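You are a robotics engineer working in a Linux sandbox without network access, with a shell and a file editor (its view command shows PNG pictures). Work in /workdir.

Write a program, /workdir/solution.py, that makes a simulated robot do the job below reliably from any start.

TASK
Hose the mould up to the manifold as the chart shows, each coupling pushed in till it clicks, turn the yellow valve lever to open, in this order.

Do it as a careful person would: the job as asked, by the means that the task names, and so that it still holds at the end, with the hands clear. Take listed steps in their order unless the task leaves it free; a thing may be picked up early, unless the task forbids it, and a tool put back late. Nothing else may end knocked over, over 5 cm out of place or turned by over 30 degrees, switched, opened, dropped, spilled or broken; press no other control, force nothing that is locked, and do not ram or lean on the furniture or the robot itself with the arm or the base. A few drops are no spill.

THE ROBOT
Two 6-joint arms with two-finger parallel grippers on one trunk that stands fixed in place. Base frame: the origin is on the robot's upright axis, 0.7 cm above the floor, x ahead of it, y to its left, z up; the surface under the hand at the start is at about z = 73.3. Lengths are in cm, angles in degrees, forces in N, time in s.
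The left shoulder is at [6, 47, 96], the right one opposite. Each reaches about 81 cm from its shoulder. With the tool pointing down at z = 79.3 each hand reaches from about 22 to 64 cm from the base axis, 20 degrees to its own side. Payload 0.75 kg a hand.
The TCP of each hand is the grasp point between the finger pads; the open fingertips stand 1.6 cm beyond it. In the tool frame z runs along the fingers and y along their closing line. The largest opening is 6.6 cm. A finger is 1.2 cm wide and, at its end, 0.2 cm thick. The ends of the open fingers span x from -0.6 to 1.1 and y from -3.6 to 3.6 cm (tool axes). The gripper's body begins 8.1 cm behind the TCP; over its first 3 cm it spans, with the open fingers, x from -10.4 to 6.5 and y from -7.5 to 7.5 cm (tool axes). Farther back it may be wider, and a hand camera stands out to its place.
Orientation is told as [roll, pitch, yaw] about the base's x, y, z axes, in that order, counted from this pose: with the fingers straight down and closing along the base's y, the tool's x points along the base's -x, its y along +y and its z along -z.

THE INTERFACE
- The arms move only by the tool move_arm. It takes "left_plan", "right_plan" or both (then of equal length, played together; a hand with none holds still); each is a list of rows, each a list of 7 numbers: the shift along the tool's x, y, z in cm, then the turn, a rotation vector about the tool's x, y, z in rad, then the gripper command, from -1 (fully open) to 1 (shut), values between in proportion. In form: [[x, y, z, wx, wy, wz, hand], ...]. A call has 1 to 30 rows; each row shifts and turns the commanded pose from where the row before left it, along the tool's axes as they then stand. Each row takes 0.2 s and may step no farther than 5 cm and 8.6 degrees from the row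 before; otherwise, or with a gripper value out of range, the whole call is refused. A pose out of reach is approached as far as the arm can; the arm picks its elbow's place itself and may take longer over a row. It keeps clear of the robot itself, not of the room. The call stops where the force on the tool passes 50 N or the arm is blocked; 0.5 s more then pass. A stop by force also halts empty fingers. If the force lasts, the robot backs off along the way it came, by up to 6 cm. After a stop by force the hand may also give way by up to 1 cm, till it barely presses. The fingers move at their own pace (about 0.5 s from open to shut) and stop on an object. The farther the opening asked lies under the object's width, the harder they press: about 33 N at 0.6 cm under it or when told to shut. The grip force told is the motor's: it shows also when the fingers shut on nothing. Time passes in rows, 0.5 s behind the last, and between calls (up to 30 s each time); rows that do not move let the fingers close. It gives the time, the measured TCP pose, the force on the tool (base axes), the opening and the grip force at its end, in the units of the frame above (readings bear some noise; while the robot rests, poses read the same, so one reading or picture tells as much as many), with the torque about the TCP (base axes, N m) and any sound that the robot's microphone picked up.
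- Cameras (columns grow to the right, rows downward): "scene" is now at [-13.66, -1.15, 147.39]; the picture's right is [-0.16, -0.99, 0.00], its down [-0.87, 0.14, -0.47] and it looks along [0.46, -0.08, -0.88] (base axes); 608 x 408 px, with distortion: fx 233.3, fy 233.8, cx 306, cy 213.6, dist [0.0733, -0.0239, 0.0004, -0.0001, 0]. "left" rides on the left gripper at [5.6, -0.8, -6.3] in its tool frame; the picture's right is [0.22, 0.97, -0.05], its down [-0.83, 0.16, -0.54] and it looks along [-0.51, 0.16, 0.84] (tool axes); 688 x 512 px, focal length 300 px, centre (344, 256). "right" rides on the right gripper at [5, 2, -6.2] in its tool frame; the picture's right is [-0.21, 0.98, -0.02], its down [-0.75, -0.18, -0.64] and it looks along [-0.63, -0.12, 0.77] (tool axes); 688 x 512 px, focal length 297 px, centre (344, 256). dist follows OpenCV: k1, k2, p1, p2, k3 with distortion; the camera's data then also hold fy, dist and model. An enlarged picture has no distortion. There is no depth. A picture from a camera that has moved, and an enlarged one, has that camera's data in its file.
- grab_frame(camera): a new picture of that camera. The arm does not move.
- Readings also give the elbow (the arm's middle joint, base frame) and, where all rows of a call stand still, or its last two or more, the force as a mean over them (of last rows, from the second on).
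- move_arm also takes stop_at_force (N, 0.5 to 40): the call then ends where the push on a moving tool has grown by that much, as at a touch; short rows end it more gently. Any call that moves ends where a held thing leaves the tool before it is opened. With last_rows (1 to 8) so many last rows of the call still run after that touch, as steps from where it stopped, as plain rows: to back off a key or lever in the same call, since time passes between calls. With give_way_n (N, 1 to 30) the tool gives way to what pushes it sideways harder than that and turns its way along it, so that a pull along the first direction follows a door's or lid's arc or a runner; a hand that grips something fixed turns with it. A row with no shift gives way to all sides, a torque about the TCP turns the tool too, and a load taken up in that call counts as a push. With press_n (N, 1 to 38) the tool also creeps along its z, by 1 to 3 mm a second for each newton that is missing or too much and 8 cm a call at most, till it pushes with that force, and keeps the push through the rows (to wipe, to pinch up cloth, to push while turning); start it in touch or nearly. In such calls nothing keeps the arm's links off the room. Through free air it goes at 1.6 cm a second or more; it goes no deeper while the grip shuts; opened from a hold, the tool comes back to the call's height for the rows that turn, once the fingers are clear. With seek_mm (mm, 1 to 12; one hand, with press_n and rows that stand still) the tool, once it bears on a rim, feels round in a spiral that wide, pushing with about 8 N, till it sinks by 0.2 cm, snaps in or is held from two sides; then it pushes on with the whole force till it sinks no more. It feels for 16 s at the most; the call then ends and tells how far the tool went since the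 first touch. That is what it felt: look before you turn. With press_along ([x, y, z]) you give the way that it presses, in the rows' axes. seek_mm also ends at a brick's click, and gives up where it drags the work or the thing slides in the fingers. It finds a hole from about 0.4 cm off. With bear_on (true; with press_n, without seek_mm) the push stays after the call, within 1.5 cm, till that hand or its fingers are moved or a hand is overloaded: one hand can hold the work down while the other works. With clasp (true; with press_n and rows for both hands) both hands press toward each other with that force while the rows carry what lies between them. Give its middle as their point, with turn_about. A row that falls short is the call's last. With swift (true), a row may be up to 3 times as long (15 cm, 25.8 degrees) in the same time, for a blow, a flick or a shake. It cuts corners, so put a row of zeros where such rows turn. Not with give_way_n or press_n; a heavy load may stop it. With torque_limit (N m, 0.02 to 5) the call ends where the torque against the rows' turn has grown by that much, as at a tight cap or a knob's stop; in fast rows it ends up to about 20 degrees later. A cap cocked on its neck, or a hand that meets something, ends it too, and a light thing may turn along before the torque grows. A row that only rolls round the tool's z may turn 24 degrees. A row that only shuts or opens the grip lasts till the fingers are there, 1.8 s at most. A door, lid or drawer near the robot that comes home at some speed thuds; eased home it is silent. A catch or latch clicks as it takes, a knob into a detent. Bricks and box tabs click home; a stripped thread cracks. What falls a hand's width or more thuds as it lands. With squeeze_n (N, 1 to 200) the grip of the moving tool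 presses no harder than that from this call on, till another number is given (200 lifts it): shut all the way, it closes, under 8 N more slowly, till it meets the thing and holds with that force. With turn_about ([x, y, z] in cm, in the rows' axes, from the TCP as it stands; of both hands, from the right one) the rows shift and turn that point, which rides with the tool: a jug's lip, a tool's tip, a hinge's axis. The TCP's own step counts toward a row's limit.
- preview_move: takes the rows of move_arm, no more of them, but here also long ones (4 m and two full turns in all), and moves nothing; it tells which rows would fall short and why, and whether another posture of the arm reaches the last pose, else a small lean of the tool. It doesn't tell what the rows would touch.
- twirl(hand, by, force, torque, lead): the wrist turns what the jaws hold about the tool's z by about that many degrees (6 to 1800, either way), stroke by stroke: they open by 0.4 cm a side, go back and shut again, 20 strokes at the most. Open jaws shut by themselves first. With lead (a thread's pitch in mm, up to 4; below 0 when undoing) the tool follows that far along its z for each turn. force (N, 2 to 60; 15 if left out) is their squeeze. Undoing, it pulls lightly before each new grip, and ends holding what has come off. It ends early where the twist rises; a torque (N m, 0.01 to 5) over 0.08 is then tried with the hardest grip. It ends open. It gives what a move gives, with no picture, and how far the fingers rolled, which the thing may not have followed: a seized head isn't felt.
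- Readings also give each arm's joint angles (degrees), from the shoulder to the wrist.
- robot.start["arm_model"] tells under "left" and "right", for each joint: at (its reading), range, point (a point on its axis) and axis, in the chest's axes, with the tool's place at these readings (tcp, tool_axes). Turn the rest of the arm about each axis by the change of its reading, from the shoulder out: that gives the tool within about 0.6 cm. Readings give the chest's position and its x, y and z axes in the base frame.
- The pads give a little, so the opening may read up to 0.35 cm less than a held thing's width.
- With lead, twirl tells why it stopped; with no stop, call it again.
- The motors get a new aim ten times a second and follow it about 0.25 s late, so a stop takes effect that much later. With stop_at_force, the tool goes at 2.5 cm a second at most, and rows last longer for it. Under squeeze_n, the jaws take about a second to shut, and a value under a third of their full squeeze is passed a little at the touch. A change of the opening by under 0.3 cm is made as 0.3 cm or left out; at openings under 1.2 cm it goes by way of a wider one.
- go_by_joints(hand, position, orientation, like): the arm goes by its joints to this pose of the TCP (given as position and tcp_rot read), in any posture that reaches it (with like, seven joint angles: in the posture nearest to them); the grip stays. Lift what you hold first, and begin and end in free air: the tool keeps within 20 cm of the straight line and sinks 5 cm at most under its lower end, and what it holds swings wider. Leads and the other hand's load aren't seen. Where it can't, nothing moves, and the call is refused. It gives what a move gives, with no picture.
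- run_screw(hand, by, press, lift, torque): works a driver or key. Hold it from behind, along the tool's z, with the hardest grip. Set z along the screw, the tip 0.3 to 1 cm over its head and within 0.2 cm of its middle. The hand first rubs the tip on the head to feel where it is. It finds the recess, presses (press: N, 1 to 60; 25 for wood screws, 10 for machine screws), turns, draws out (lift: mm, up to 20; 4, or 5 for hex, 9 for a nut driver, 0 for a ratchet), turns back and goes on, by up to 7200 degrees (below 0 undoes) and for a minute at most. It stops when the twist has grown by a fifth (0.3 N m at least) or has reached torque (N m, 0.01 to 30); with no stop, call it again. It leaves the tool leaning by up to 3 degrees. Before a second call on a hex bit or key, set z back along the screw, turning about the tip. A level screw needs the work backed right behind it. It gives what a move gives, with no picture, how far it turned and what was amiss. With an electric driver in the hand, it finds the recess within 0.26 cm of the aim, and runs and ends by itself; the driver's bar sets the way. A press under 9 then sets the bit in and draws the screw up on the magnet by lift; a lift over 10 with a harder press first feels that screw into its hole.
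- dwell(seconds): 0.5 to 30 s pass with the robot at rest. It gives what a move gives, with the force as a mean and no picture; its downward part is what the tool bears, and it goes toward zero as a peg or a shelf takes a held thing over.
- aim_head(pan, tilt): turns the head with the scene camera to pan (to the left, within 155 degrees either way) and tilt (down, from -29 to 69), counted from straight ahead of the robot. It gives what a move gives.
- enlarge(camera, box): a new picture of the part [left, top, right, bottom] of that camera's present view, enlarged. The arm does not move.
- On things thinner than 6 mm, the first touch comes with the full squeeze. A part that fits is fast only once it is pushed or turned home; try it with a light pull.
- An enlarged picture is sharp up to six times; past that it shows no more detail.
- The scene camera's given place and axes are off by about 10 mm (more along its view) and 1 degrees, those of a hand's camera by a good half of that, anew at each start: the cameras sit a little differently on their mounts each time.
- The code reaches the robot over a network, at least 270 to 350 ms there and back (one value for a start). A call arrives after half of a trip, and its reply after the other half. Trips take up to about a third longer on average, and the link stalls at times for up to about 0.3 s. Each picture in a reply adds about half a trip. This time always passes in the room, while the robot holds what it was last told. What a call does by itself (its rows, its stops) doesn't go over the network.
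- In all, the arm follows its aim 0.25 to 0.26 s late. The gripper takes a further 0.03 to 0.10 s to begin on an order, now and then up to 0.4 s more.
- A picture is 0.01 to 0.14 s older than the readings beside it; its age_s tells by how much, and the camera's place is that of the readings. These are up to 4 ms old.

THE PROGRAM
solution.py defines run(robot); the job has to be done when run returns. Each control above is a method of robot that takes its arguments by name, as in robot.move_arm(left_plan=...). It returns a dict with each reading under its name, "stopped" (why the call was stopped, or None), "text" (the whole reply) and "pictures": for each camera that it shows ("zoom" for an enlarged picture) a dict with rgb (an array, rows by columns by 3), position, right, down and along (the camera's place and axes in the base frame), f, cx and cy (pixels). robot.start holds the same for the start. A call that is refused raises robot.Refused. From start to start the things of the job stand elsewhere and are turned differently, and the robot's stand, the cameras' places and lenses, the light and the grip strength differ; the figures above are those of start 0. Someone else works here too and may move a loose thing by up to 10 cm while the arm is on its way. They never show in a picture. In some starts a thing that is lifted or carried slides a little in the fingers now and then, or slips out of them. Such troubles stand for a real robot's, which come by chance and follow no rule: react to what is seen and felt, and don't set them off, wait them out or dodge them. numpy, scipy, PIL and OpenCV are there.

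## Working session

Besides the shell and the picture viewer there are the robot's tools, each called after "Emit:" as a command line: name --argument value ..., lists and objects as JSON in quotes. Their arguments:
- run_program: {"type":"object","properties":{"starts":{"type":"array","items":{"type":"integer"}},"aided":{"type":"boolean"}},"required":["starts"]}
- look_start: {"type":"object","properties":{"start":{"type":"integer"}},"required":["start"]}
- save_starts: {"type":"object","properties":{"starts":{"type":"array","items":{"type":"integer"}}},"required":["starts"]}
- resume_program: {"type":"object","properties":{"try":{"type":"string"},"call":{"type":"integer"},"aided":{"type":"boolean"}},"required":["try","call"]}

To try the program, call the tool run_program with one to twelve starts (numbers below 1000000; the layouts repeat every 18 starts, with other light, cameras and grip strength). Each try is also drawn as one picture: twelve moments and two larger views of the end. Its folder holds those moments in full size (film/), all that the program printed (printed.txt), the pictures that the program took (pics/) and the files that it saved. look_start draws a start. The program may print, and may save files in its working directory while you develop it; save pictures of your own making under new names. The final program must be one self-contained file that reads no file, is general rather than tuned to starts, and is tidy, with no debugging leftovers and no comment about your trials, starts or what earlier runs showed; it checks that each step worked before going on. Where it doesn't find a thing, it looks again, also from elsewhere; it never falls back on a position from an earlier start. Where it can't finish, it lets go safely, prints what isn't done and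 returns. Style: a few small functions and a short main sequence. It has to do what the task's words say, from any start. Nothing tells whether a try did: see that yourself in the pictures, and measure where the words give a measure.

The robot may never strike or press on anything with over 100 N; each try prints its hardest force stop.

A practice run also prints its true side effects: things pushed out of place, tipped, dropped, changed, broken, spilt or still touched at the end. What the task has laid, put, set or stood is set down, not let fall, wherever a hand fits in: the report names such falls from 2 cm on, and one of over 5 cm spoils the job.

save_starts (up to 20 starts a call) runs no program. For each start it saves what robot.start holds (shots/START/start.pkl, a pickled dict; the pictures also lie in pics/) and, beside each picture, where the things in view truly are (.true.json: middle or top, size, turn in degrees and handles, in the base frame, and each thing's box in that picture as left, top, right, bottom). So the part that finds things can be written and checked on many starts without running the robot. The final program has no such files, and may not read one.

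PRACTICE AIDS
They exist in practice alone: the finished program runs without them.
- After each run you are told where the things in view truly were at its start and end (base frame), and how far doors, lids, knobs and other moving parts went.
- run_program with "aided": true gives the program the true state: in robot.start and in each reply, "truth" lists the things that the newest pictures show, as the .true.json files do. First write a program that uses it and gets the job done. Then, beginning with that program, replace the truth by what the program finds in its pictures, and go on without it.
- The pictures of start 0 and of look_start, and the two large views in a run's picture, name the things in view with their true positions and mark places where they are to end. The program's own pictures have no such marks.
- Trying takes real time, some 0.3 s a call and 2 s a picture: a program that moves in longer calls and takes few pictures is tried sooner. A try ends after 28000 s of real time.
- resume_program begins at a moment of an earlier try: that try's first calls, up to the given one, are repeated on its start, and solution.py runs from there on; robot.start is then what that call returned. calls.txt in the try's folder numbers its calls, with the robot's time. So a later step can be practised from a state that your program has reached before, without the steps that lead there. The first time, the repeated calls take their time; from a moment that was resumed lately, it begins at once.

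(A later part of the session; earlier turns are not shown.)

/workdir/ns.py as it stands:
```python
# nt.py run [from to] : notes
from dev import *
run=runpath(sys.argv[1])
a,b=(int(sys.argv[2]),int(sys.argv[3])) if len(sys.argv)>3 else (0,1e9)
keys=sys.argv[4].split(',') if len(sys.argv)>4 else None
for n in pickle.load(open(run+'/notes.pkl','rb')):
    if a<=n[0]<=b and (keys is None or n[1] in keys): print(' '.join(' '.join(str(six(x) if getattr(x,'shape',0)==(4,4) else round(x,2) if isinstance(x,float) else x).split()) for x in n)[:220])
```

Emit:
run_program --starts '[286,282,283,288,289,291,292,295,300,301,304,322]' --aided true

```text
start 286: the program ran to its end; ended at 745 s after 389 calls; force stops 0; side effects: none; picture: runs/067_start286/film.png
truly, at the start (base frame, cm): black hose middle [27.8, 10.0, 75.0]; black coupling middle [38.1, 16.2, 75.3], turned -81.0 degrees; black coupling middle [38.1, 7.1, 75.3], turned -75.0 degrees; red hose middle [31.1, -14.2, 74.9]; red coupling middle [39.3, -0.7, 75.3], turned -75.0 degrees; red coupling middle [44.9, -21.9, 75.3], turned -75.0 degrees; blue hose middle [31.3, -39.3, 75.0]; blue coupling middle [36.0, -27.6, 75.3], turned -53.0 degrees; blue coupling middle [40.9, -35.3, 75.3], turned -25.0 degrees; yellow valve lever middle [49.9, 4.7, 84.4], turned to 0.0 degrees (shut 0.0, open 90.0); steel mould middle [58.3, -20.1, 79.7], turned -105.0 degrees
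truly, at the end (base frame, cm): black hose middle [39.9, -15.0, 78.4]; black coupling middle [50.5, -15.0, 80.0], turned -106.0 degrees; black coupling middle [49.0, -20.5, 80.0], turned -104.0 degrees; red hose middle [36.9, -9.3, 78.6]; red coupling middle [45.5, 6.2, 80.0], turned -85.0 degrees; red coupling middle [47.5, -25.8, 80.1], turned -105.0 degrees; blue hose middle [38.8, -6.2, 77.5]; blue coupling middle [46.0, -0.1, 80.0], turned -85.0 degrees; blue coupling middle [51.9, -9.6, 80.0], turned -103.0 degrees; yellow valve lever middle [54.8, 0.6, 84.4], turned to 90.0 degrees (shut 0.0, open 90.0); red tape gun middle [31.5, 77.3, 77.3], turned 10.0 degrees
truly, parts that move: yellow valve lever turns from 0 (shut) to 90 (open) degrees: 0 at the start, 0 to 90 on the way, 90 at the end

start 282: the program ran to its end; ended at 766 s after 397 calls; force stops 0; side effects: none; picture: runs/067_start282/film.png
truly, at the start (base frame, cm): black hose middle [42.0, 17.7, 75.4]; black coupling middle [50.5, 20.3, 75.8], turned -104.0 degrees; black coupling middle [53.4, 17.5, 75.8], turned -72.0 degrees; red hose middle [27.3, -9.8, 75.4]; red coupling middle [39.1, 3.0, 75.8], turned -81.0 degrees; red coupling middle [37.6, -22.5, 75.8], turned -97.0 degrees; blue hose middle [31.5, -22.9, 75.7]; blue coupling middle [41.5, -15.9, 75.8], turned -88.0 degrees; blue coupling middle [42.7, -26.4, 75.8], turned -73.0 degrees; yellow valve lever middle [54.0, 3.2, 84.8], turned to 0.0 degrees (shut 0.0, open 90.0); steel mould middle [56.9, -23.5, 80.2], turned -115.0 degrees
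truly, at the end (base frame, cm): black hose middle [39.5, -15.8, 78.4]; black coupling middle [50.0, -17.3, 80.4], turned -116.0 degrees; black coupling middle [47.6, -22.4, 80.4], turned -114.0 degrees; red hose middle [38.5, -9.1, 78.9]; red coupling middle [49.9, 5.6, 80.4], turned -97.0 degrees; red coupling middle [45.3, -27.5, 80.5], turned -114.0 degrees; blue hose middle [41.6, -6.7, 79.2]; blue coupling middle [52.3, -12.2, 80.4], turned -115.0 degrees; blue coupling middle [49.2, -0.7, 80.5], turned -96.0 degrees; yellow valve lever middle [58.0, -1.6, 84.8], turned to 88.6 degrees (shut 0.0, open 90.0)
truly, parts that move: yellow valve lever turns from 0 (shut) to 90 (open) degrees: 0 at the start, 0 to 88.6 on the way, 88.6 at the end
Port 1: the blue coupling is not where it was seen.

start 283: the program ran to its end; ended at 719 s after 408 calls; force stops 0; side effects: none; picture: runs/067_start283/film.png
truly, at the start (base frame, cm): black hose middle [30.4, 10.6, 74.3]; black coupling middle [40.0, 17.3, 74.7], turned -78.0 degrees; black coupling middle [41.3, 7.6, 74.7], turned -80.0 degrees; red hose middle [25.6, -14.2, 74.3]; red coupling middle [37.5, -6.9, 74.7], turned -114.0 degrees; red coupling middle [35.8, -26.7, 74.7], turned -99.0 degrees; blue hose middle [25.1, -39.5, 74.3]; blue coupling middle [38.6, -36.4, 74.7], turned -101.0 degrees; blue coupling middle [32.4, -45.9, 74.7], turned -83.0 degrees; yellow valve lever middle [50.2, -0.1, 83.7], turned to 0.0 degrees (shut 0.0, open 90.0); steel mould middle [51.8, -23.7, 79.1], turned -63.0 degrees
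truly, at the end (base frame, cm): black hose middle [34.7, -32.4, 77.9]; black coupling middle [42.7, -25.2, 79.3], turned -66.0 degrees; black coupling middle [45.1, -30.3, 79.3], turned -62.0 degrees; red hose middle [40.4, -17.7, 80.3]; red coupling middle [46.0, 1.9, 79.4], turned -89.0 degrees; red coupling middle [47.7, -35.1, 79.4], turned -65.0 degrees; blue hose middle [41.2, -17.6, 82.5]; blue coupling middle [40.2, -20.3, 79.3], turned 119.0 degrees; blue coupling middle [45.8, -4.5, 79.4], turned -89.0 degrees; yellow valve lever middle [54.6, -4.6, 83.7], turned to 90.0 degrees (shut 0.0, open 90.0); red tape gun middle [39.5, 74.1, 76.7], turned 4.0 degrees
truly, parts that move: yellow valve lever turns from 0 (shut) to 90 (open) degrees: 0 at the start, 0 to 90 on the way, 90 at the end

start 288: the program ran to its end; ended at 749 s after 409 calls; force stops 0; side effects: none; picture: runs/067_start288/film.png
truly, at the start (base frame, cm): black hose middle [27.0, 6.2, 73.8]; black coupling middle [27.6, 19.1, 74.2], turned -31.0 degrees; black coupling middle [40.2, 7.8, 74.2], turned -59.0 degrees; red hose middle [38.6, -10.9, 73.8]; red coupling middle [49.0, -1.0, 74.2], turned -100.0 degrees; red coupling middle [50.9, -21.9, 74.2], turned -91.0 degrees; blue hose middle [31.9, -35.3, 73.8]; blue coupling middle [41.1, -28.0, 74.2], turned -96.0 degrees; blue coupling middle [43.7, -43.8, 74.2], turned -100.0 degrees; yellow valve lever middle [54.1, 10.2, 83.3], turned to 0.0 degrees (shut 0.0, open 90.0)
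truly, at the end (base frame, cm): black hose middle [45.7, -22.7, 77.0]; black coupling middle [53.7, -15.9, 78.8], turned -67.0 degrees; black coupling middle [56.1, -20.9, 78.9], turned -66.0 degrees; red hose middle [48.6, -8.6, 79.4]; red coupling middle [49.6, 11.6, 78.9], turned -82.0 degrees; red coupling middle [58.4, -26.0, 78.9], turned -67.0 degrees; blue hose middle [40.8, -4.7, 77.5]; blue coupling middle [51.5, -10.7, 78.8], turned 114.0 degrees; blue coupling middle [50.2, 5.3, 78.9], turned 95.0 degrees; yellow valve lever middle [59.0, 6.1, 83.3], turned to 90.0 degrees (shut 0.0, open 90.0)
truly, parts that move: yellow valve lever turns from 0 (shut) to 90 (open) degrees: 0 at the start, 0 to 90 on the way, 90 at the end

start 289: the program ran to its end; ended at 681 s after 376 calls; force stops 0; side effects: none; picture: runs/067_start289/film.png
truly, at the start (base frame, cm): black hose middle [37.2, 20.6, 73.8]; black coupling middle [48.2, 25.5, 74.1], turned -87.0 degrees; black coupling middle [46.8, 16.0, 74.1], turned -84.0 degrees; red hose middle [32.4, -0.3, 73.7]; red coupling middle [44.7, 10.3, 74.1], turned -102.0 degrees; red coupling middle [39.9, -17.9, 74.1], turned -126.0 degrees; blue hose middle [35.4, -17.1, 74.0]; blue coupling middle [43.3, -23.8, 74.1], turned -176.0 degrees; blue coupling middle [33.7, -30.7, 74.1], turned -164.0 degrees; yellow valve lever middle [55.3, 10.6, 83.2], turned to 0.0 degrees (shut 0.0, open 90.0); steel mould middle [60.8, -14.6, 78.5], turned -90.0 degrees
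truly, at the end (base frame, cm): black hose middle [41.7, -14.6, 76.9]; black coupling middle [52.0, -11.8, 78.8], turned -90.0 degrees; black coupling middle [51.9, -17.5, 78.8], turned -89.0 degrees; red hose middle [43.4, -5.5, 78.2]; red coupling middle [51.0, 12.4, 78.8], turned -87.0 degrees; red coupling middle [52.0, -23.0, 78.8], turned -90.0 degrees; blue hose middle [41.0, -0.5, 76.8]; blue coupling middle [51.2, 6.0, 78.8], turned -88.0 degrees; blue coupling middle [51.9, -6.3, 78.8], turned -89.0 degrees; yellow valve lever middle [60.0, 6.3, 83.2], turned to 90.0 degrees (shut 0.0, open 90.0)
truly, parts that move: yellow valve lever turns from 0 (shut) to 90 (open) degrees: 0 at the start, 0 to 90 on the way, 90 at the end

start 291: the program ran to its end; ended at 807 s after 432 calls; force stops 0; side effects: none; picture: runs/067_start291/film.png
truly, at the start (base frame, cm): black hose middle [28.6, 33.7, 73.7]; black coupling middle [36.4, 26.2, 74.1], turned -157.0 degrees; black coupling middle [31.8, 23.7, 74.1], turned -138.0 degrees; red hose middle [25.4, -1.5, 73.7]; red coupling middle [33.8, 7.4, 74.1], turned -101.0 degrees; red coupling middle [38.5, -4.8, 74.1], turned -52.0 degrees; blue hose middle [26.9, -23.5, 73.7]; blue coupling middle [35.9, -23.3, 74.1], turned -130.0 degrees; blue coupling middle [38.1, -28.5, 74.1], turned -88.0 degrees; yellow valve lever middle [51.6, 15.5, 83.2], turned to 0.0 degrees (shut 0.0, open 90.0); steel mould middle [57.0, -9.2, 78.5], turned -79.0 degrees
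truly, at the end (base frame, cm): black hose middle [38.5, -13.3, 76.8]; black coupling middle [47.8, -8.2, 78.8], turned -79.0 degrees; black coupling middle [48.9, -13.8, 78.8], turned -78.0 degrees; red hose middle [42.1, -0.9, 78.9]; red coupling middle [47.5, 17.8, 78.8], turned -94.0 degrees; red coupling middle [50.0, -19.2, 78.8], turned -81.0 degrees; blue hose middle [36.4, 4.1, 76.7]; blue coupling middle [46.8, 11.5, 78.8], turned -96.0 degrees; blue coupling middle [46.6, -2.8, 78.8], turned -78.0 degrees; yellow valve lever middle [55.6, 10.5, 83.2], turned to 90.0 degrees (shut 0.0, open 90.0)
truly, parts that move: yellow valve lever turns from 0 (shut) to 90 (open) degrees: 0 at the start, 0 to 90 on the way, 90 at the end

start 292: the program ran to its end; ended at 626 s after 342 calls; force stops 0; side effects: none; picture: runs/067_start292/film.png
truly, at the start (base frame, cm): black hose middle [31.3, 11.1, 74.6]; black coupling middle [42.6, 17.0, 74.9], turned -88.0 degrees; black coupling middle [40.1, 2.1, 74.9], turned -110.0 degrees; red hose middle [30.7, -18.4, 74.5]; red coupling middle [41.3, -5.1, 74.9], turned -72.0 degrees; red coupling middle [42.2, -25.7, 74.9], turned -67.0 degrees; blue hose middle [27.8, -25.3, 74.8]; blue coupling middle [40.3, -20.1, 74.9], turned -98.0 degrees; blue coupling middle [36.0, -35.5, 74.9], turned -108.0 degrees; yellow valve lever middle [52.6, 3.2, 84.0], turned to 0.0 degrees (shut 0.0, open 90.0); steel mould middle [56.8, -22.1, 79.3], turned -77.0 degrees
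truly, at the end (base frame, cm): black hose middle [38.2, -26.6, 77.9]; black coupling middle [47.5, -21.4, 79.6], turned -78.0 degrees; black coupling middle [48.8, -26.9, 79.6], turned -76.0 degrees; red hose middle [42.2, -14.5, 80.1]; red coupling middle [48.2, 4.7, 79.6], turned -83.0 degrees; red coupling middle [50.1, -32.2, 79.6], turned -78.0 degrees; blue hose middle [37.5, -11.0, 79.4]; blue coupling middle [46.3, -15.9, 79.5], turned 105.0 degrees; blue coupling middle [48.7, -1.6, 79.6], turned -85.0 degrees; yellow valve lever middle [57.4, -0.9, 84.0], turned to 90.0 degrees (shut 0.0, open 90.0); red tape gun middle [35.1, 76.1, 76.9], turned 9.0 degrees
truly, parts that move: yellow valve lever turns from 0 (shut) to 90 (open) degrees: 0 at the start, 0 to 90 on the way, 90 at the end

start 295: the program ran to its end; ended at 627 s after 343 calls; force stops 0; side effects: none; picture: runs/067_start295/film.png
truly, at the start (base frame, cm): black hose middle [46.6, 13.4, 74.1]; black coupling middle [57.2, 16.5, 74.4], turned -103.0 degrees; black coupling middle [56.6, 7.3, 74.4], turned -96.0 degrees; red hose middle [27.1, -22.9, 74.0]; red coupling middle [32.0, -7.8, 74.4], turned -62.0 degrees; red coupling middle [42.3, -27.3, 74.4], turned -62.0 degrees; blue hose middle [25.0, -36.4, 74.2]; blue coupling middle [26.9, -23.3, 74.5], turned -43.0 degrees; blue coupling middle [39.2, -36.0, 74.4], turned -61.0 degrees; yellow valve lever middle [51.7, 0.0, 83.5], turned to 0.0 degrees (shut 0.0, open 90.0); red tape gun middle [37.7, 73.6, 76.4], turned 6.0 degrees; steel mould middle [64.6, -20.8, 78.8], turned -52.0 degrees; brown carton right wall middle [34.8, 94.3, 74.0], turned to 2.0 degrees (shut 90.0, open 0.0); brown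 carton right top flap middle [43.3, 94.6, 74.0], turned to -0.0 degrees (shut 90.0, open 0.0); brown carton right bottom flap middle [26.3, 94.1, 74.0], turned to -0.0 degrees (shut 90.0, open 0.0); brown carton back wall middle [34.7, 97.3, 74.6], turned to 178.0 degrees (shut 90.0, open 0.0)
truly, at the end (base frame, cm): black hose middle [49.5, -32.5, 78.0]; black coupling middle [59.4, -28.4, 79.1], turned 128.0 degrees; black coupling middle [56.0, -24.0, 79.1], turned 128.0 degrees; red hose middle [50.1, -17.5, 79.8]; red coupling middle [47.3, 1.7, 79.2], turned -86.0 degrees; red coupling middle [62.8, -32.8, 79.2], turned -54.0 degrees; blue hose middle [40.6, -15.3, 77.4]; blue coupling middle [47.5, -4.6, 79.1], turned -88.0 degrees; blue coupling middle [52.4, -19.6, 79.1], turned -53.0 degrees; yellow valve lever middle [56.3, -4.3, 83.5], turned to 90.0 degrees (shut 0.0, open 90.0); red tape gun middle [37.7, 73.6, 76.4], turned 6.0 degrees
truly, parts that move: yellow valve lever turns from 0 (shut) to 90 (open) degrees: 0 at the start, 0 to 90 on the way, 90 at the end; brown carton right wall turns from 90 (shut) to 0 (open) degrees: 2 at the start, 2 to 2 on the way, 2 at the end; brown carton right top flap turns from 90 (shut) to 0 (open) degrees: -0 at the start, -0 to -0 on the way, -0 at the end; brown carton right bottom flap turns from 90 (shut) to 0 (open) degrees: -0 at the start, -0 to -0 on the way, -0 at the end; brown carton back wall turns from 90 (shut) to 0 (open) degrees: 178 at the start, 178 to 178 on the way, 178 at the end

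start 300: the program ran to its end; ended at 766 s after 394 calls; force stops 0; side effects: none; picture: runs/067_start300/film.png
truly, at the start (base frame, cm): black hose middle [41.9, 17.7, 75.4]; black coupling middle [50.4, 20.2, 75.8], turned -106.0 degrees; black coupling middle [53.4, 17.5, 75.8], turned -72.0 degrees; red hose middle [27.3, -9.8, 75.4]; red coupling middle [39.1, 3.0, 75.8], turned -81.0 degrees; red coupling middle [37.6, -22.5, 75.8], turned -97.0 degrees; blue hose middle [31.5, -22.9, 75.7]; blue coupling middle [41.5, -15.9, 75.8], turned -89.0 degrees; blue coupling middle [42.7, -26.4, 75.8], turned -73.0 degrees; yellow valve lever middle [54.0, 3.2, 84.8], turned to 0.0 degrees (shut 0.0, open 90.0); steel mould middle [56.9, -23.5, 80.2], turned -115.0 degrees
truly, at the end (base frame, cm): black hose middle [39.5, -15.8, 78.7]; black coupling middle [50.0, -17.3, 80.4], turned -116.0 degrees; black coupling middle [47.7, -22.4, 80.4], turned -114.0 degrees; red hose middle [38.4, -8.8, 79.6]; red coupling middle [50.0, 5.6, 80.5], turned -95.0 degrees; red coupling middle [45.4, -27.5, 80.5], turned -116.0 degrees; blue hose middle [41.5, -5.4, 79.2]; blue coupling middle [52.4, -12.2, 80.4], turned -118.0 degrees; blue coupling middle [49.2, -0.7, 80.5], turned -96.0 degrees; yellow valve lever middle [57.9, -1.8, 84.8], turned to 90.0 degrees (shut 0.0, open 90.0)
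truly, parts that move: yellow valve lever turns from 0 (shut) to 90 (open) degrees: 0 at the start, 0 to 90 on the way, 90 at the end

start 301: the program ran to its end; ended at 951 s after 546 calls; force stops 0; side effects: none; picture: runs/067_start301/film.png
truly, at the start (base frame, cm): black hose middle [30.4, 10.6, 74.3]; black coupling middle [39.9, 17.3, 74.7], turned -79.0 degrees; black coupling middle [41.4, 7.6, 74.7], turned -79.0 degrees; red hose middle [25.6, -14.3, 74.3]; red coupling middle [37.6, -6.8, 74.7], turned -110.0 degrees; red coupling middle [36.0, -26.5, 74.7], turned -98.0 degrees; blue hose middle [25.2, -39.4, 74.3]; blue coupling middle [38.0, -36.5, 74.7], turned -106.0 degrees; blue coupling middle [33.3, -46.7, 74.7], turned -91.0 degrees; yellow valve lever middle [50.2, -0.1, 83.7], turned to 0.0 degrees (shut 0.0, open 90.0); steel mould middle [51.8, -23.7, 79.1], turned -63.0 degrees
truly, at the end (base frame, cm): black hose middle [34.8, -32.4, 77.9]; black coupling middle [42.7, -25.2, 79.3], turned -64.0 degrees; black coupling middle [45.2, -30.2, 79.3], turned -62.0 degrees; red hose middle [40.3, -17.8, 80.0]; red coupling middle [45.9, 1.9, 79.4], turned -88.0 degrees; red coupling middle [47.7, -35.1, 79.4], turned -64.0 degrees; blue hose middle [41.0, -17.8, 81.6]; blue coupling middle [40.2, -20.3, 79.3], turned 119.0 degrees; blue coupling middle [45.8, -4.5, 79.4], turned -89.0 degrees; yellow valve lever middle [50.2, -0.1, 83.7], turned to 0.0 degrees (shut 0.0, open 90.0); red tape gun middle [39.5, 74.1, 76.7], turned 4.0 degrees
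truly, parts that move: yellow valve lever turns from 0 (shut) to 90 (open) degrees: 0 at the start, 0 to 0 on the way, 0 at the end
Port 1: no hand can get at the blue hose.
Port 1: no hand can get at the blue hose.
Port 1: no hand can get at the blue hose.
Port 1: no hand can get at the blue hose.
Port 1: no hand can get at the blue hose.
Port 1: no hand can get at the blue hose.
Port 1: no hand can get at the blue hose.
Port 1: no hand can get at the blue hose.
Port 1: no hand can get at the blue hose.
Port 1: no hand can get at the blue hose.
Port 1: no hand can get at the blue hose.
Port 1: no hand can get at the blue hose.
Port 1: no hand can get at the blue hose.
Port 1: no hand can get at the blue hose.
the valve has to stay shut while a port is empty

start 304: the program ran to its end; ended at 673 s after 356 calls; force stops 0; side effects: none; picture: runs/067_start304/film.png
truly, at the start (base frame, cm): black hose middle [27.6, 9.8, 75.0]; black coupling middle [38.2, 16.3, 75.3], turned -78.0 degrees; black coupling middle [37.4, 7.2, 75.3], turned -71.0 degrees; red hose middle [31.1, -14.2, 74.9]; red coupling middle [39.3, -0.7, 75.3], turned -75.0 degrees; red coupling middle [44.9, -22.0, 75.3], turned -75.0 degrees; blue hose middle [31.3, -39.3, 75.0]; blue coupling middle [35.9, -27.6, 75.3], turned -53.0 degrees; blue coupling middle [40.7, -35.4, 75.3], turned -23.0 degrees; yellow valve lever middle [49.9, 4.7, 84.4], turned to 0.0 degrees (shut 0.0, open 90.0); steel mould middle [58.3, -20.1, 79.7], turned -105.0 degrees
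truly, at the end (base frame, cm): black hose middle [39.8, -15.0, 78.4]; black coupling middle [50.5, -15.0, 80.0], turned -106.0 degrees; black coupling middle [49.0, -20.5, 80.0], turned -104.0 degrees; red hose middle [36.9, -9.3, 78.6]; red coupling middle [45.4, 6.2, 80.0], turned -85.0 degrees; red coupling middle [47.5, -25.9, 80.1], turned -105.0 degrees; blue hose middle [38.8, -6.2, 77.5]; blue coupling middle [46.0, -0.2, 80.0], turned -85.0 degrees; blue coupling middle [51.9, -9.7, 80.0], turned -103.0 degrees; yellow valve lever middle [54.8, 0.6, 84.4], turned to 90.0 degrees (shut 0.0, open 90.0); red tape gun middle [31.5, 77.3, 77.3], turned 10.0 degrees
truly, parts that move: yellow valve lever turns from 0 (shut) to 90 (open) degrees: 0 at the start, 0 to 90 on the way, 90 at the end

start 322: the program ran to its end; ended at 583 s after 333 calls; force stops 1, the hardest at 50 N; side effects: none; picture: runs/067_start322/film.png
truly, at the start (base frame, cm): black hose middle [27.6, 9.9, 75.0]; black coupling middle [38.1, 16.3, 75.3], turned -77.0 degrees; black coupling middle [37.4, 7.2, 75.3], turned -72.0 degrees; red hose middle [31.1, -14.2, 74.9]; red coupling middle [39.3, -0.7, 75.3], turned -75.0 degrees; red coupling middle [44.9, -21.9, 75.3], turned -75.0 degrees; blue hose middle [31.3, -39.3, 75.0]; blue coupling middle [36.0, -27.6, 75.3], turned -53.0 degrees; blue coupling middle [40.7, -35.4, 75.3], turned -23.0 degrees; yellow valve lever middle [49.9, 4.7, 84.4], turned to 0.0 degrees (shut 0.0, open 90.0); steel mould middle [58.3, -20.1, 79.7], turned -105.0 degrees
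truly, at the end (base frame, cm): black hose middle [39.8, -15.2, 78.3]; black coupling middle [50.5, -15.0, 80.0], turned -106.0 degrees; black coupling middle [49.0, -20.5, 80.0], turned -104.0 degrees; red hose middle [36.9, -9.3, 78.6]; red coupling middle [45.5, 6.2, 80.0], turned -85.0 degrees; red coupling middle [47.5, -25.8, 80.0], turned -106.0 degrees; blue hose middle [38.8, -6.2, 77.5]; blue coupling middle [45.9, -0.2, 80.0], turned -85.0 degrees; blue coupling middle [52.0, -9.7, 80.0], turned -104.0 degrees; yellow valve lever middle [54.8, 0.6, 84.4], turned to 90.0 degrees (shut 0.0, open 90.0); red tape gun middle [31.5, 77.3, 77.3], turned 10.0 degrees
truly, parts that move: yellow valve lever turns from 0 (shut) to 90 (open) degrees: 0 at the start, 0 to 90 on the way, 90 at the end
```

```bash
cd /workdir && python su.py 67 | sed 's/@[0-9]* [1-4RETFLO]* [lr][01].[0-9] t[0-9]* F[1-3][0-9] |/./g'
```

```text
067_start282 @47 shift black l t28 | . @100 shift black l t28 | . . . @222 TUG blue l t22 op0.67 | @236 TUG blue l t16 op0.67 | @250 1 r0.4 t4 FAIL is not where it was seen | @261 1 r0.6 t10 dn4 [-0. 0.1 0.4] F28 | @302 TUG red r t-2 op0.63 | . @351 lever [88, 1]
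067_start283 @39 shift black l t28 | . . . . @211 TUG blue r t-2 op0.61 | . @260 TUG red l t22 op0.66 | @274 TUG red l t28 op0.65 | @291 TUG red l t28 op0.63 | @305 4 r0.8 t4 runs10/1 F28 | @363 lever [90, -1]
067_start286 . . . . . @215 TUG red r t22 op0.62 | @229 TUG red r t22 op0.65 | @246 TUG red r t28 op0.64 | @266 TUG red r t-2 op0.61 | @280 TUG red r t-2 op0.58 | . @329 lever [89, 0]
067_start288 @47 shift black r t28 | . . @135 shift red l t22 | . @188 shift blue r t16 | . @245 TUG blue r t4 op0.62 | . @293 TUG red r t16 op0.65 | @307 TUG red r t10 op0.62 | . @361 lever [92, 0]
067_start289 @47 shift black l t28 | . @101 shift black l t28 op1.78 | . . @189 shift blue r t22 | . . @278 TUG red r t22 op0.66 | . @331 lever [90, -1]
067_start291 @47 shift black l t4 | . @100 shift black l t22 | . . @186 shift red r t16 | @206 shift blue r t28 | . @258 TUG blue r t22 op0.88 | . @304 TUG red l t22 op0.64 | @318 shift red l t-2 | . @374 lever [88, 0]
067_start292 . . @122 RET r0.5 t16 h22 F24 | . . @222 TUG red r t16 op0.66 | @236 TUG red r t-2 op0.56 | @250 TUG red r t4 op0.59 | . @300 lever [87, 1]
067_start295 @39 shift black l t28 | . . . @161 shift red r t22 | . . . @289 lever [88, 0]
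067_start300 @47 shift black l t28 | . @100 shift black l t28 | . . . @221 TUG blue l t22 op0.64 | @235 1 r0.7 t10 dn4 [ 0.1 -0. 0.1] F20 | @279 TUG red r t4 op0.62 | . @332 lever [89, 68, -1]
067_start301 @41 shift black l t28 | . . . . @203 TUG blue r t-2 op1.2 | . @250 TUG red l t28 op0.64 | @264 TUG red l t28 op0.62 | @281 TUG red l t22 op0.56 | @295 shift red l t4 | . @349 ? LOST1 FAIL can get at the blue hose | @380 ? FAIL can get at the blue hose | @387 ? FAIL can get at the blue hose | @394 ? FAIL can get at the blue hose | @401 ? FAIL can get at the blue hose | @432 ? FAIL can get at the blue hose | @439 ? FAIL can get at the blue hose | @446 ? FAIL can get at the blue hose | @453 ? FAIL can get at the blue hose | @484 ? FAIL can get at the blue hose | @491 ? FAIL can get at the blue hose | @498 ? FAIL can get at the blue hose | @505 ? FAIL can get at the blue hose | @536 ? FAIL can get at the blue hose
067_start304 . . . . @176 1 r1.0 t16 h16 F16 | @208 TUG red r t28 op0.61 | @222 TUG red r t22 op0.67 | @239 TUG red r t-2 op0.61 | . @288 lever [89, 68, -1]
067_start322 . . . . . @226 TUG red r t10 op0.55 STOP | . @278 lever [89, 0]
```

```bash
cd /workdir && wc -l src/* && cat src/h_work* && cat src/z_main*
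```

```text
   87 src/a_geom.py
  151 src/b_view.py
  117 src/c_models.py
  157 src/d_find.py
  179 src/e_arm.py
  153 src/f_bench.py
  252 src/g_plan.py
  445 src/h_work.py
   15 src/z_main.py
 1556 total


# ---------------------------------------------------------------- finding the couplings

def head_views(bench):
    middle = np.mean([place(bench.port(name), (-10, 0, -PORT_HEIGHT)) for name in PORTS], axis=0)
    right, left = (45, -32, middle[2]), (45, 28, middle[2])
    for point, width in (middle, 66), (right, 62), (left, 62), (middle, 40):
        yield bench.look(point, width)


def hand_views(bench):
    for x, y in product((32, 44), (-10, 10, -30, 30)):
        arm = bench.arms[y < 0]
        arm.jaws = OPEN
        with suppress(Stopped):
            arm.move(frame((x, y, bench.top() + 22), pitch=20), rest=2)
        view = arm.look()
        arm.go_home()
        yield view


def loose_ends(bench, colour, views):
    """The couplings of that hose that are not plugged in."""
    ports = [name for name in bench.chart[colour] if name in bench.plugged]
    known = [place(bench.port(name), (-COLLAR, 0, 0)) for name in ports]
    ends = []
    for view in views:
        for end in find_couplings(view, colour, bench.top() + SLEEVE_RADIUS, 1):
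            ray = unit(end[:3, 3] - view.pose[:3, 3])
            if all(norm(np.cross(ray, point - end[:3, 3])) > 1.7 for point in known):
                known.append(end[:3, 3])
                ends.append(end)
        if len(known) >= 2:
            break
    note('ends', colour, *ends, *truths(colour))  #DEV
    return ends[:2 - len(ports)]


def inspect(bench):
    """See where the blocks stand and what is in their ports. Gives the unlatched couplings."""
    unlatched = {}
    for block, pose in bench.blocks.items():
        view = bench.look(place(pose, (-1, 0, 0)), 30)
        seen, hits = fit(view, pose, SHAPES[block].outline, 0.6, (0.5, 0.5, 0.2, 0.1, 0.1, 1))
        note('block', block, inv(pose) @ seen, hits.mean())  #DEV
        if hits.mean() < 0.17:
            moved = find_block_anywhere(bench, bench.look(pose[:3, 3], 70), block)
            bench.blocks[block] = pose if moved is None else raised(moved, (pose - moved)[2, 3])
            continue
        for name in (name for name in PORTS if PORTS[name][0] == block):
            port = seen @ inv(pose) @ bench.port(name)
            view.hide(place(port, (0.5, 0, 0) + grid((0.8, 0.8), (0.7, 0.7), (0.6, 0.6))))
            guesses = [port @ frame((-COLLAR - out, 0, 0)) for out in (0, 0.6)]
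            score, end = fit_coupling(view, bench.colour(name), guesses, 0.3,
                                      (1, 0.2, 0.03, 0.1, 1, 3))
            note('in', name, score, inv(port) @ end @ frame((TIP, 0, 0)))  #DEV
            if score < 0.34 or (inv(port) @ end)[0, 3] < -COLLAR - 0.35:
                if name in bench.plugged: note('LOST', name)  #DEV
                bench.plugged.discard(name)
            if score >= 0.38 and name not in bench.plugged:
                unlatched[name] = bench.port(name) @ inv(port) @ end
    return unlatched


def trace_hoses(bench):
    """Points along each hose, which sinks from the ports that hold it toward the bench."""
    def hanging(pixels, free):
        height = np.interp(free, [2, 18], [PORT_HEIGHT, 2.5 * len(anchors) - 2])
        return view.on_level(pixels, bench.top() + height[:, None])

    view = bench.look((40, bench.blocks["manifold"][1, 3] - 13, bench.top()), 100)
    for name, boxes in SOLIDS.items():
        for low, high in boxes:
            corners = list(product(*zip(np.subtract(low, 0.7), np.add(high, 0.7))))
            view.hide(place(bench.blocks[name], corners))
    wide = int(2.5 * view.scale(BENCH_MIDDLE))
    for colour in bench.chart:
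        mask = (look_map(view, colour, 0.8) > 0.55) & (view.hidden == 0)
        mask &= ~ndimage.binary_opening(mask, np.ones((wide, wide)))
        pixels, anchors = np.argwhere(mask)[:, ::-1], bench.anchors(colour)
        points = view.on_level(pixels, bench.top() + 0.5)
        for _ in range(2 * len(anchors)):
            points = hanging(pixels, distance(points, anchors))
        start = anchors[0] if anchors else (30, 0, bench.top())
        points = middle_line(points, start, bridge=5 if colour == "black" else 9)
        if len(anchors) == 1:
            along = SPACING * np.arange(len(points)) - 3
            points = hanging(view.project(points), np.maximum(along, distance(points, anchors)))
        note('hose', colour, len(points))  #DEV
        if len(anchors) == 2:
            points = np.r_[np.linspace(anchors[0], points[0], 8), points,
                           np.linspace(points[-1], anchors[1], 8)]
            points = np.linspace(points, points[::-1], 8)[:4].reshape(-1, 3)
        bench.hoses[colour] = points


def guesses_around(view, colour, end):
    """Where a coupling that the head camera saw at `end` may lie in a hand's view."""
    for step in sorted(grid((0.7, 0.7), (0.6, 0.6), (0, 1)), key=norm):
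        yield end @ frame(step)
    for lift in (0, 1.8, 3.6):
        for pose in find_couplings(view, colour, end[2, 3] + lift, 4):
            if norm(pose[:3, 3] - end[:3, 3]) < 5 and pose[:3, 0] @ end[:3, 0] > 0.7:
                yield pose


def refit(view, colour, guesses, reach, slack):
    score, pose = fit_coupling(view, colour, guesses, reach, slack)
    note('refit', score)  #DEV
    if score < 0.3:
        raise Failed(f"the {colour} coupling is not where it was seen")
    return pose


# ---------------------------------------------------------------- picking up and laying down

def withdraw(bench, arm):
    """Let go, draw the fingers off and take the hand away; open wider where they stick."""
    joints = arm.angles()
    for width in (4, 5, OPEN, OPEN):
        joints[1] -= SLACK[1]
        with suppress(Stopped):
            if arm.jaws < width:
                arm.grip(width)
        with suppress(Stopped):
            clear = arm.pose_at(joints) @ frame((0, 0, 3))
            arm.move(arm.pose_at(joints), clear, step=0.8, rest=0)
            arm.move(raised(clear, max(0, bench.top() + 22 - clear[2, 3])), step=2, rest=0)
            return arm.go_home()
    raise Failed(f"the {arm.side} hand is caught")


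def clear_hands(bench):
    for arm in bench.arms:
        if arm.aim is not arm.home:
            withdraw(bench, arm)


def hover(bench, arm, pose, width):
    arm.jaws, arm.lead, arm.sounds = width, np.zeros(6), []
    arm.move(raised(pose, max(0, bench.top() + 20 - pose[2, 3])), pose, rest=2)


def pick(bench, arm, colour, end, grip, slack=(1.5, 1.5, 1.5, 0.1, 10, 10)):
    """Take a coupling by its sleeve, looking again at each stage of the way down."""
    def above(height, along=0):
        lift = max(0, bench.top() + SLEEVE_RADIUS - 0.2 - end[2, 3])
        level = raised(pointing(end[:3, 3], end[:3, 0]), lift)
        aside = sidestep(bench, colour, level)
        return level @ frame((along, aside, 0)) @ inv(grip) @ frame((0, 0, height))

    hover(bench, arm, above(9, -1.5), 5)
    view = arm.look()
    end = refit(view, colour, guesses_around(view, colour, end), 0.5, slack)
    for height in (5.5, 2.8):
        note('pick', end)  #DEV
        arm.ease(above(height), learn=1)
        end = refit(arm.look(), colour, [end], 0.7, slack)
    arm.grip(STRADDLE)
    for attempt in range(5):
        miss = arm.ease(above(0), learn=0.5)
        note('down', end, miss, arm['wrist_force'])  #DEV
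        if np.all(abs(miss[:3]) < np.add((0.4, 0.5, 0.4), 0.07 * attempt)):
            arm.grip(0)
            break
        resistance = norm(arm["wrist_force"])
        arm.ease(above(1.5 if resistance < 15 else 2.8))
        if resistance > 30:
            break
    note('opening', arm['opening'])  #DEV
    if not 1.4 < arm["opening"] < 1.9:
        raise Failed(f"the {colour} coupling was not gripped")


def carry(bench, arm, colour, goal):
    arm.move(*route(bench, arm, colour, goal), goal, step=2, rest=2)
    if arm["opening"] < 1.4:
        raise Failed("the coupling slipped out of the fingers")


def lay_down(bench, arm, colour, spot, grip):
    goal = raised(spot, max(0, bench.top() + SLEEVE_RADIUS - spot[2, 3])) @ inv(grip)
    carry(bench, arm, colour, raised(goal, 4))
    arm.lead = np.zeros(6)
    arm.ease(raised(goal, 2), learn=1)
    arm.ease(raised(goal, 0.7))
    note('laid', inv(goal) @ arm.pose(), arm['wrist_force'])  #DEV


# ---------------------------------------------------------------- plugging in

def sight(bench, arm, name, grip, reach):
    """Measure the held coupling and its port in one picture. Gives the grip."""
    block = PORTS[name][0]
    held = arm.pose() @ frame(grip[:3, 3] * (1, 0, 1), pitch=np.degrees(-np.arcsin(grip[2, 0])))
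    view = arm.look(place(held, (1.5, 0, 0)), 12)
    guesses = (held @ frame((x, 0, z), pitch=pitch)
               for pitch, z, x in product((0, -12, 12), (0, -0.4, 0.4), (0, -0.6, 0.6)))
    held = refit(view, bench.colour(name), guesses, reach, (1.5, 0.1, 1.5, 0.1, 10, 1))
    pose, hits = fit(view, bench.blocks[block], SHAPES[block].outline, reach,
                     (reach, reach, reach, 0.3, 0.3, 0.3))
    note('sight', inv(arm.pose()) @ held, pose, hits.sum())  #DEV
    if hits.sum() >= 20:
        bench.blocks[block] = pose
    elif reach > 0.5 and hits.sum() < 10:
        raise Failed(f"port {name} is not where it was seen")
    return inv(arm.pose()) @ held


def tip_in(bench, arm, name, grip):
    """The place of the held coupling's tip in its port's frame."""
    return place(inv(bench.port(name)) @ arm.pose() @ grip, (TIP, 0, 0))


def run_up(bench, arm, name, roll, grip, depth, learn=0.0):
    """Run the tip to that depth, from so far back that all joints slide on the way."""
    start, mouth, goal = (at_port(bench, name, roll, grip, x)
                          for x in (-lane(bench, name)[0], 0, depth))
    slack = SLACK * np.sign(arm.joints(mouth) - arm.joints(start))
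    arm.move(arm.pose_at(arm.joints(start @ twist(arm.lead)) - slack), step=1.2, rest=0)
    arm.ease(start, goal, learn=learn)
    note('run', depth, inv(bench.port(name)) @ arm.pose() @ grip @ frame((TIP, 0, 0)), arm['wrist_force'])  #DEV


def run_in(bench, arm, name, roll, grip, drift):
    """Run the tip into the bore, aiming against its drift, and nudge it. Tells if it went in.

    The arm is stiff only outward from its shoulder: across that, a deep run slides off.
    """
    port = bench.port(name)
    outward = unit((port[:3, 3] - arm.shoulder) * FLAT) @ port[:3, 0]
    drifted = grip @ frame(place(frame(roll=-roll), drift))
    run_up(bench, arm, name, roll, drifted, np.clip(1.8 * outward ** 2, 0.2, 0.9))
    if norm(tip_in(bench, arm, name, grip)[1:]) < 0.25:
        arm.press(arm.pose(), port[:3, 3], 5 * port[:3, 0])
    depth, *aside = tip_in(bench, arm, name, grip)
    note('nudge', depth, *aside)  #DEV
    return depth > 0.33 + 0.4 * norm(aside)


def enter(bench, arm, name, grip):
    """Rehearse the run-up till it is true, then run the tip into the bore. Gives the grip."""
    roll = best_roll(bench, arm, grip, name)[1]
    carry(bench, arm, bench.colour(name),
          at_port(bench, name, roll, grip, -lane(bench, name)[0], 0.5 * arm.mount[1, 3]))
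    grip = sight(bench, arm, name, grip, 0.6)
    arm.lead, drift = np.zeros(6), np.zeros(3)
    for attempt in range(14):
        if comfort(bench, arm, at_port(bench, name, roll, grip, 0)) < -0.2:
            raise Failed("the coupling has slid in the fingers")
        run_up(bench, arm, name, roll, grip, -0.6 if attempt else -1, max(1 / (1 + attempt), 0.4))
        grip = sight(bench, arm, name, grip, 0.25)
        if attempt and norm(tip_in(bench, arm, name, grip)[1:]) < 0.22:
            if run_in(bench, arm, name, roll, grip, drift):
                return grip
            drift = np.clip(tip_in(bench, arm, name, grip) * (0, 0.4, 0.3), -0.14, 0.14)
    raise Failed(f"the coupling does not go into port {name}")


def push_home(bench, arm, name, grip):
    """Push along the bore, ever harder and then with a wiggle, till it clicks; ease off.

    A coupling that has only been drawn back within its latch goes home without a new click.
    """
    port = bench.port(name)
    start, entered = inv(port) @ arm.pose(), tip_in(bench, arm, name, grip)[0]
    for force, wiggle in zip(range(8, 73, 4), [0] * 6 + [1.5, -1.5] * 6):
        advance = frame((tip_in(bench, arm, name, grip)[0] - entered, 0, 0), wiggle)
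        with suppress(Stopped):
            arm.press(port @ advance @ start, port[:3, 3], force * port[:3, 0])
        note('push', force, inv(port) @ arm.pose() @ grip @ frame((TIP, 0, 0)), arm['wrist_force'])  #DEV
        tip = tip_in(bench, arm, name, grip)
        astray = norm(tip - (1.1, 0, 0)) > 1 or (force >= 20 and tip[0] < min(0.68, entered + 0.3))
        if "snap" in arm.sounds or astray or arm.reply["stopped"] or norm(arm["wrist_force"]) > 45:
            break
    with suppress(Stopped):
        arm.move(arm.pose(), step=1)
    if "snap" in arm.sounds:
        bench.clicks[name] = force
    elif force <= bench.clicks.get(name, np.inf):
        raise Failed(f"the coupling did not click in port {name}")
    bench.plugged.add(name)


def plug(bench, name, end):
    """Bring a loose end to its port; lay it back where that fails."""
    _, arm, grip = best_way(bench, plugging_ways(bench, name), end)
    bench.clicks.pop(name, None)
    pick(bench, arm, bench.colour(name), end, grip)
    try:
        grip = enter(bench, arm, name, grip)
        push_home(bench, arm, name, grip)
    except Failed:
        back = max(0, tip_in(bench, arm, name, grip)[0] + 1.4)
        with suppress(Stopped):
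            arm.move(arm.pose() @ grip @ frame((-back, 0, 0)) @ inv(grip), step=0.6)
        if arm["opening"] > 0.5 and tip_in(bench, arm, name, grip)[0] < 0:
            lay_down(bench, arm, bench.colour(name), end, grip)
        raise


def push_again(bench, name, end):
    """Take a new grip on a coupling that sticks in its port unlatched."""
    _, arm, grip = max(plugging_ways(bench, name), key=itemgetter(0))
    grip = grip @ frame(roll=-best_roll(bench, arm, grip, name)[1])
    pick(bench, arm, bench.colour(name), end, grip, slack=(0.5, 0.5, 0.3, 0.1, 0.5, 0.5))
    push_home(bench, arm, name, grip)


def shift(bench, name, end):
    """Move the end that is meant for that port to a better spot on the bench."""
    (_, arm, grip), spot = free_spot(bench, name, end)
    note('SHIFT', bench.colour(name), name, arm.side, grip, end, spot)  #DEV
    pick(bench, arm, bench.colour(name), end, grip)
    lay_down(bench, arm, bench.colour(name), spot, grip)


def tug(bench, name, end):
    """Draw an end that the fingers can't get at into the open, by its hose."""
    (_, arm, grip), hold, goal = best_tug(bench, bench.colour(name), end[:3, 3])
    note('SHIFT', bench.colour(name), 'TUG', arm.side, grip, end, hold, goal)  #DEV
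    bench.tugged.append(goal[:3, 3])
    hover(bench, arm, hold @ inv(grip) @ frame((0, 0, 9)), 4)
    arm.ease(hold @ inv(grip) @ frame((0, 0, 4)), learn=1)
    arm.ease(hold @ inv(grip))
    arm.grip(0)
    note('opening', arm['opening'])  #DEV
    for pose in raised(hold, 1.5), raised(goal, 1.2):
        arm.ease(pose @ inv(grip))


def bystander(bench, name):
    """The port of a half-plugged hose whose free end is about to be covered, else this port."""
    return next((other for other in PORTS
                 if other not in bench.plugged and bench.anchors(bench.colour(other))
                 and room_later(bench, other, bench.hoses[bench.colour(other)][-1]) < 1), name)


def next_step(bench, name, past):
    """The step that leads on toward that port after these past ones, with its port and end."""
    def drawbacks(end):
        return (best_way(bench, carrying_ways(bench), end).comfort < 0.05,
                room_at(bench, colour, end[:3, 3], above=1.5) < 1.3 - 0.5 * past.count(tug),
                best_way(bench, ways, end).comfort < 0.05,
                norm(end[:3, 3] - place(bench.port(port), (-12, 0, 0))))

    trace_hoses(bench)
    port = name if len(past) > 2 or bench.anchors(bench.colour(name)) else bystander(bench, name)
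    colour, ways = bench.colour(port), plugging_ways(bench, port)
    ends = (loose_ends(bench, colour, head_views(bench))
            or loose_ends(bench, colour, hand_views(bench) if len(past) % 4 == 2 else []))
    if not ends:
        return tug, port, frame(bench.hoses[colour][-1])
    end = sorted(ends, key=drawbacks)[past.count(Failed) // 3 % len(ends)]
    unreachable, covered, too_far, _ = drawbacks(end)
    way = best_way(bench, ways, end)  #DEV
    note('PLAN', colour, port, way.arm and way.arm.side, way.comfort, way.grip, drawbacks(end))  #DEV
    if unreachable or covered or past[-2:] == [Failed] * 2:
        return tug, port, end
    return shift if too_far or port != name else plug, port, end


def hose_up(bench, patience=8):
    """Look, take a step toward the first empty port, and so on; come back to a stubborn one."""
    past = {name: [] for name in plugging_order(bench) if servable(bench, name)}
    while True:
        snapshot(bench)  #DEV
        unlatched = inspect(bench)
        waiting = [name for name in past if name not in bench.plugged]
        name = min(waiting, key=lambda name: len(past[name]) // patience, default=None)
        if name is None or len(past[name]) == 2 * patience:
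            break
        step, port, end = push_again, name, unlatched.get(name)
        try:
            if end is None:
                step, port, end = next_step(bench, name, past[name])
            step(bench, port, end)
        except Failed as why:
            print(f"Port {port}: {why}.")
            note('FAILED', str(why)[:60])  #DEV
            step = tug if step is tug else Failed
        past[name].append(step)
        clear_hands(bench)
    if len(bench.plugged) < len(PORTS):
        raise Failed("the valve has to stay shut while a port is empty")


# ---------------------------------------------------------------- the valve

PIVOT = frame((2.7, -3.2, 4.7))  # of the lever, on the manifold; open, the lever points along x
FINGERTIP = np.array([0, 0, -1.4])


def lever_angle(bench):
    """How far the lever is from open."""
    pivot = bench.blocks["manifold"] @ PIVOT
    view = bench.look(pivot[:3, 3], 30)
    spots = [(point, "brass", 1 / 9) for point in (5, 0, 0) + grid((1.5, 1.5), (0.5, 0.5), (0, 1))]
    maps = {"brass": look_map(view, "brass", 0.3 * view.scale(pivot[:3, 3]))}
    score, lever = search(view, spots, maps, pivot[None, :3, 3], heading(pivot) + np.arange(-9, 99))
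    note('lever', score, heading(inv(pivot) @ lever))  #DEV
    if score < 0.6:
        raise Failed("the lever was not found")
    return heading(inv(pivot) @ lever)


def push_lever(bench, arm, angle, firm):
    """Lead the shut fingers round behind the lever to its stop, pushing harder where they lag."""
    def behind(angle):
        tip = place(pivot @ frame(yaw=angle), (6.3, 0, -0.9))
        return frame(tip, 0, -42, heading(pointing(tip, tip - arm.shoulder))) @ frame(-FINGERTIP)

    pivot = bench.blocks["manifold"] @ PIVOT
    arm.jaws, arm.lead, force = 0, np.zeros(6), 0
    angle += 18
    arm.move(raised(behind(angle + 25), 10), raised(behind(angle + 25), 1.5), rest=0)
    arm.ease(raised(behind(angle + 10), 1), learn=1)
    arm.ease(behind(angle), learn=0.5)
    for _ in range(60):
        stride = np.clip(angle / 2 - 3, 2, 5)
        goal, onward = behind(angle - stride), -(pivot @ frame(yaw=angle))[:3, 1]
        arm.press(goal, place(goal, FINGERTIP), force * onward, step=0.2)
        tip = place(inv(pivot) @ arm.pose(), FINGERTIP)
        gain = angle - heading(pointing(tip, tip))
        note('turn', angle - gain, force, norm(tip[:2]), tip[2], arm['wrist_force'])  #DEV
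        angle, force = angle - gain, max(force + 0.7 * stride - gain, 0)
        at_stop = angle < 3 or norm(arm["wrist_force"]) > (firm if angle < 10 else 47)
        if at_stop or force > 50 or norm(tip) > 8.5:
            break
    arm.ease(behind(angle + 15))


def open_valve(bench):
    arm = bench.arms[0]
    for attempt in range(8):
        angle = lever_angle(bench)
        if angle < (1.5 if attempt < 4 else 3.5):
            return
        with suppress(Stopped):
            push_lever(bench, arm, angle, 38 if angle > 10 else 43)
        with suppress(Stopped):
            arm.move(arm.pose() @ frame((0, 0, 4)), step=1)
        withdraw(bench, arm)
    raise Failed("the lever does not turn")


# ---------------------------------------------------------------- the job

def run(robot):
    bench = Bench(robot)
    try:
        survey(bench)
        hose_up(bench)
        open_valve(bench)
    except (Failed, robot.Refused) as why:
        with suppress(Failed, robot.Refused):
            clear_hands(bench)
        undone = [f"port {name}" for name in PORTS if name not in bench.plugged] + ["the valve"]
        print(f"Stopped: {why}. Not done: {', '.join(undone)}.")
```

```bash
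cd /workdir && python ns.py 67.301 335 360 in 2>&1 | cut -c1-220 | head -60; tail -20 runs/067_start301/printed.txt | cut -c1-220
```

```text
350 in RETURN 0.62 [ 1.17 0. -0.01 0. 0.08 2.14]
350 in FLOW 0.53 [ 1.28 -0. -0. 0. 0.07 1.48]
351 in 1 0.0 [ 1.24 0.05 -0.01 0. 0.17 2.06]
351 in 2 0.55 [ 1.32 -0.01 -0. 0. -0.03 -0.95]
351 in 3 0.6 [ 1.23 -0. -0. -0. 0.03 -0.42]
351 in 4 0.56 [ 1.35 0. -0. 0. -0.01 -0.66]
Port 1: no hand can get at the blue hose.
Port 1: no hand can get at the blue hose.
Port 1: no hand can get at the blue hose.
Port 1: no hand can get at the blue hose.
Port 1: no hand can get at the blue hose.
Port 1: no hand can get at the blue hose.
Port 1: no hand can get at the blue hose.
Port 1: no hand can get at the blue hose.
Port 1: no hand can get at the blue hose.
Port 1: no hand can get at the blue hose.
Port 1: no hand can get at the blue hose.
Port 1: no hand can get at the blue hose.
Port 1: no hand can get at the blue hose.
Port 1: no hand can get at the blue hose.
the valve has to stay shut while a port is empty
```

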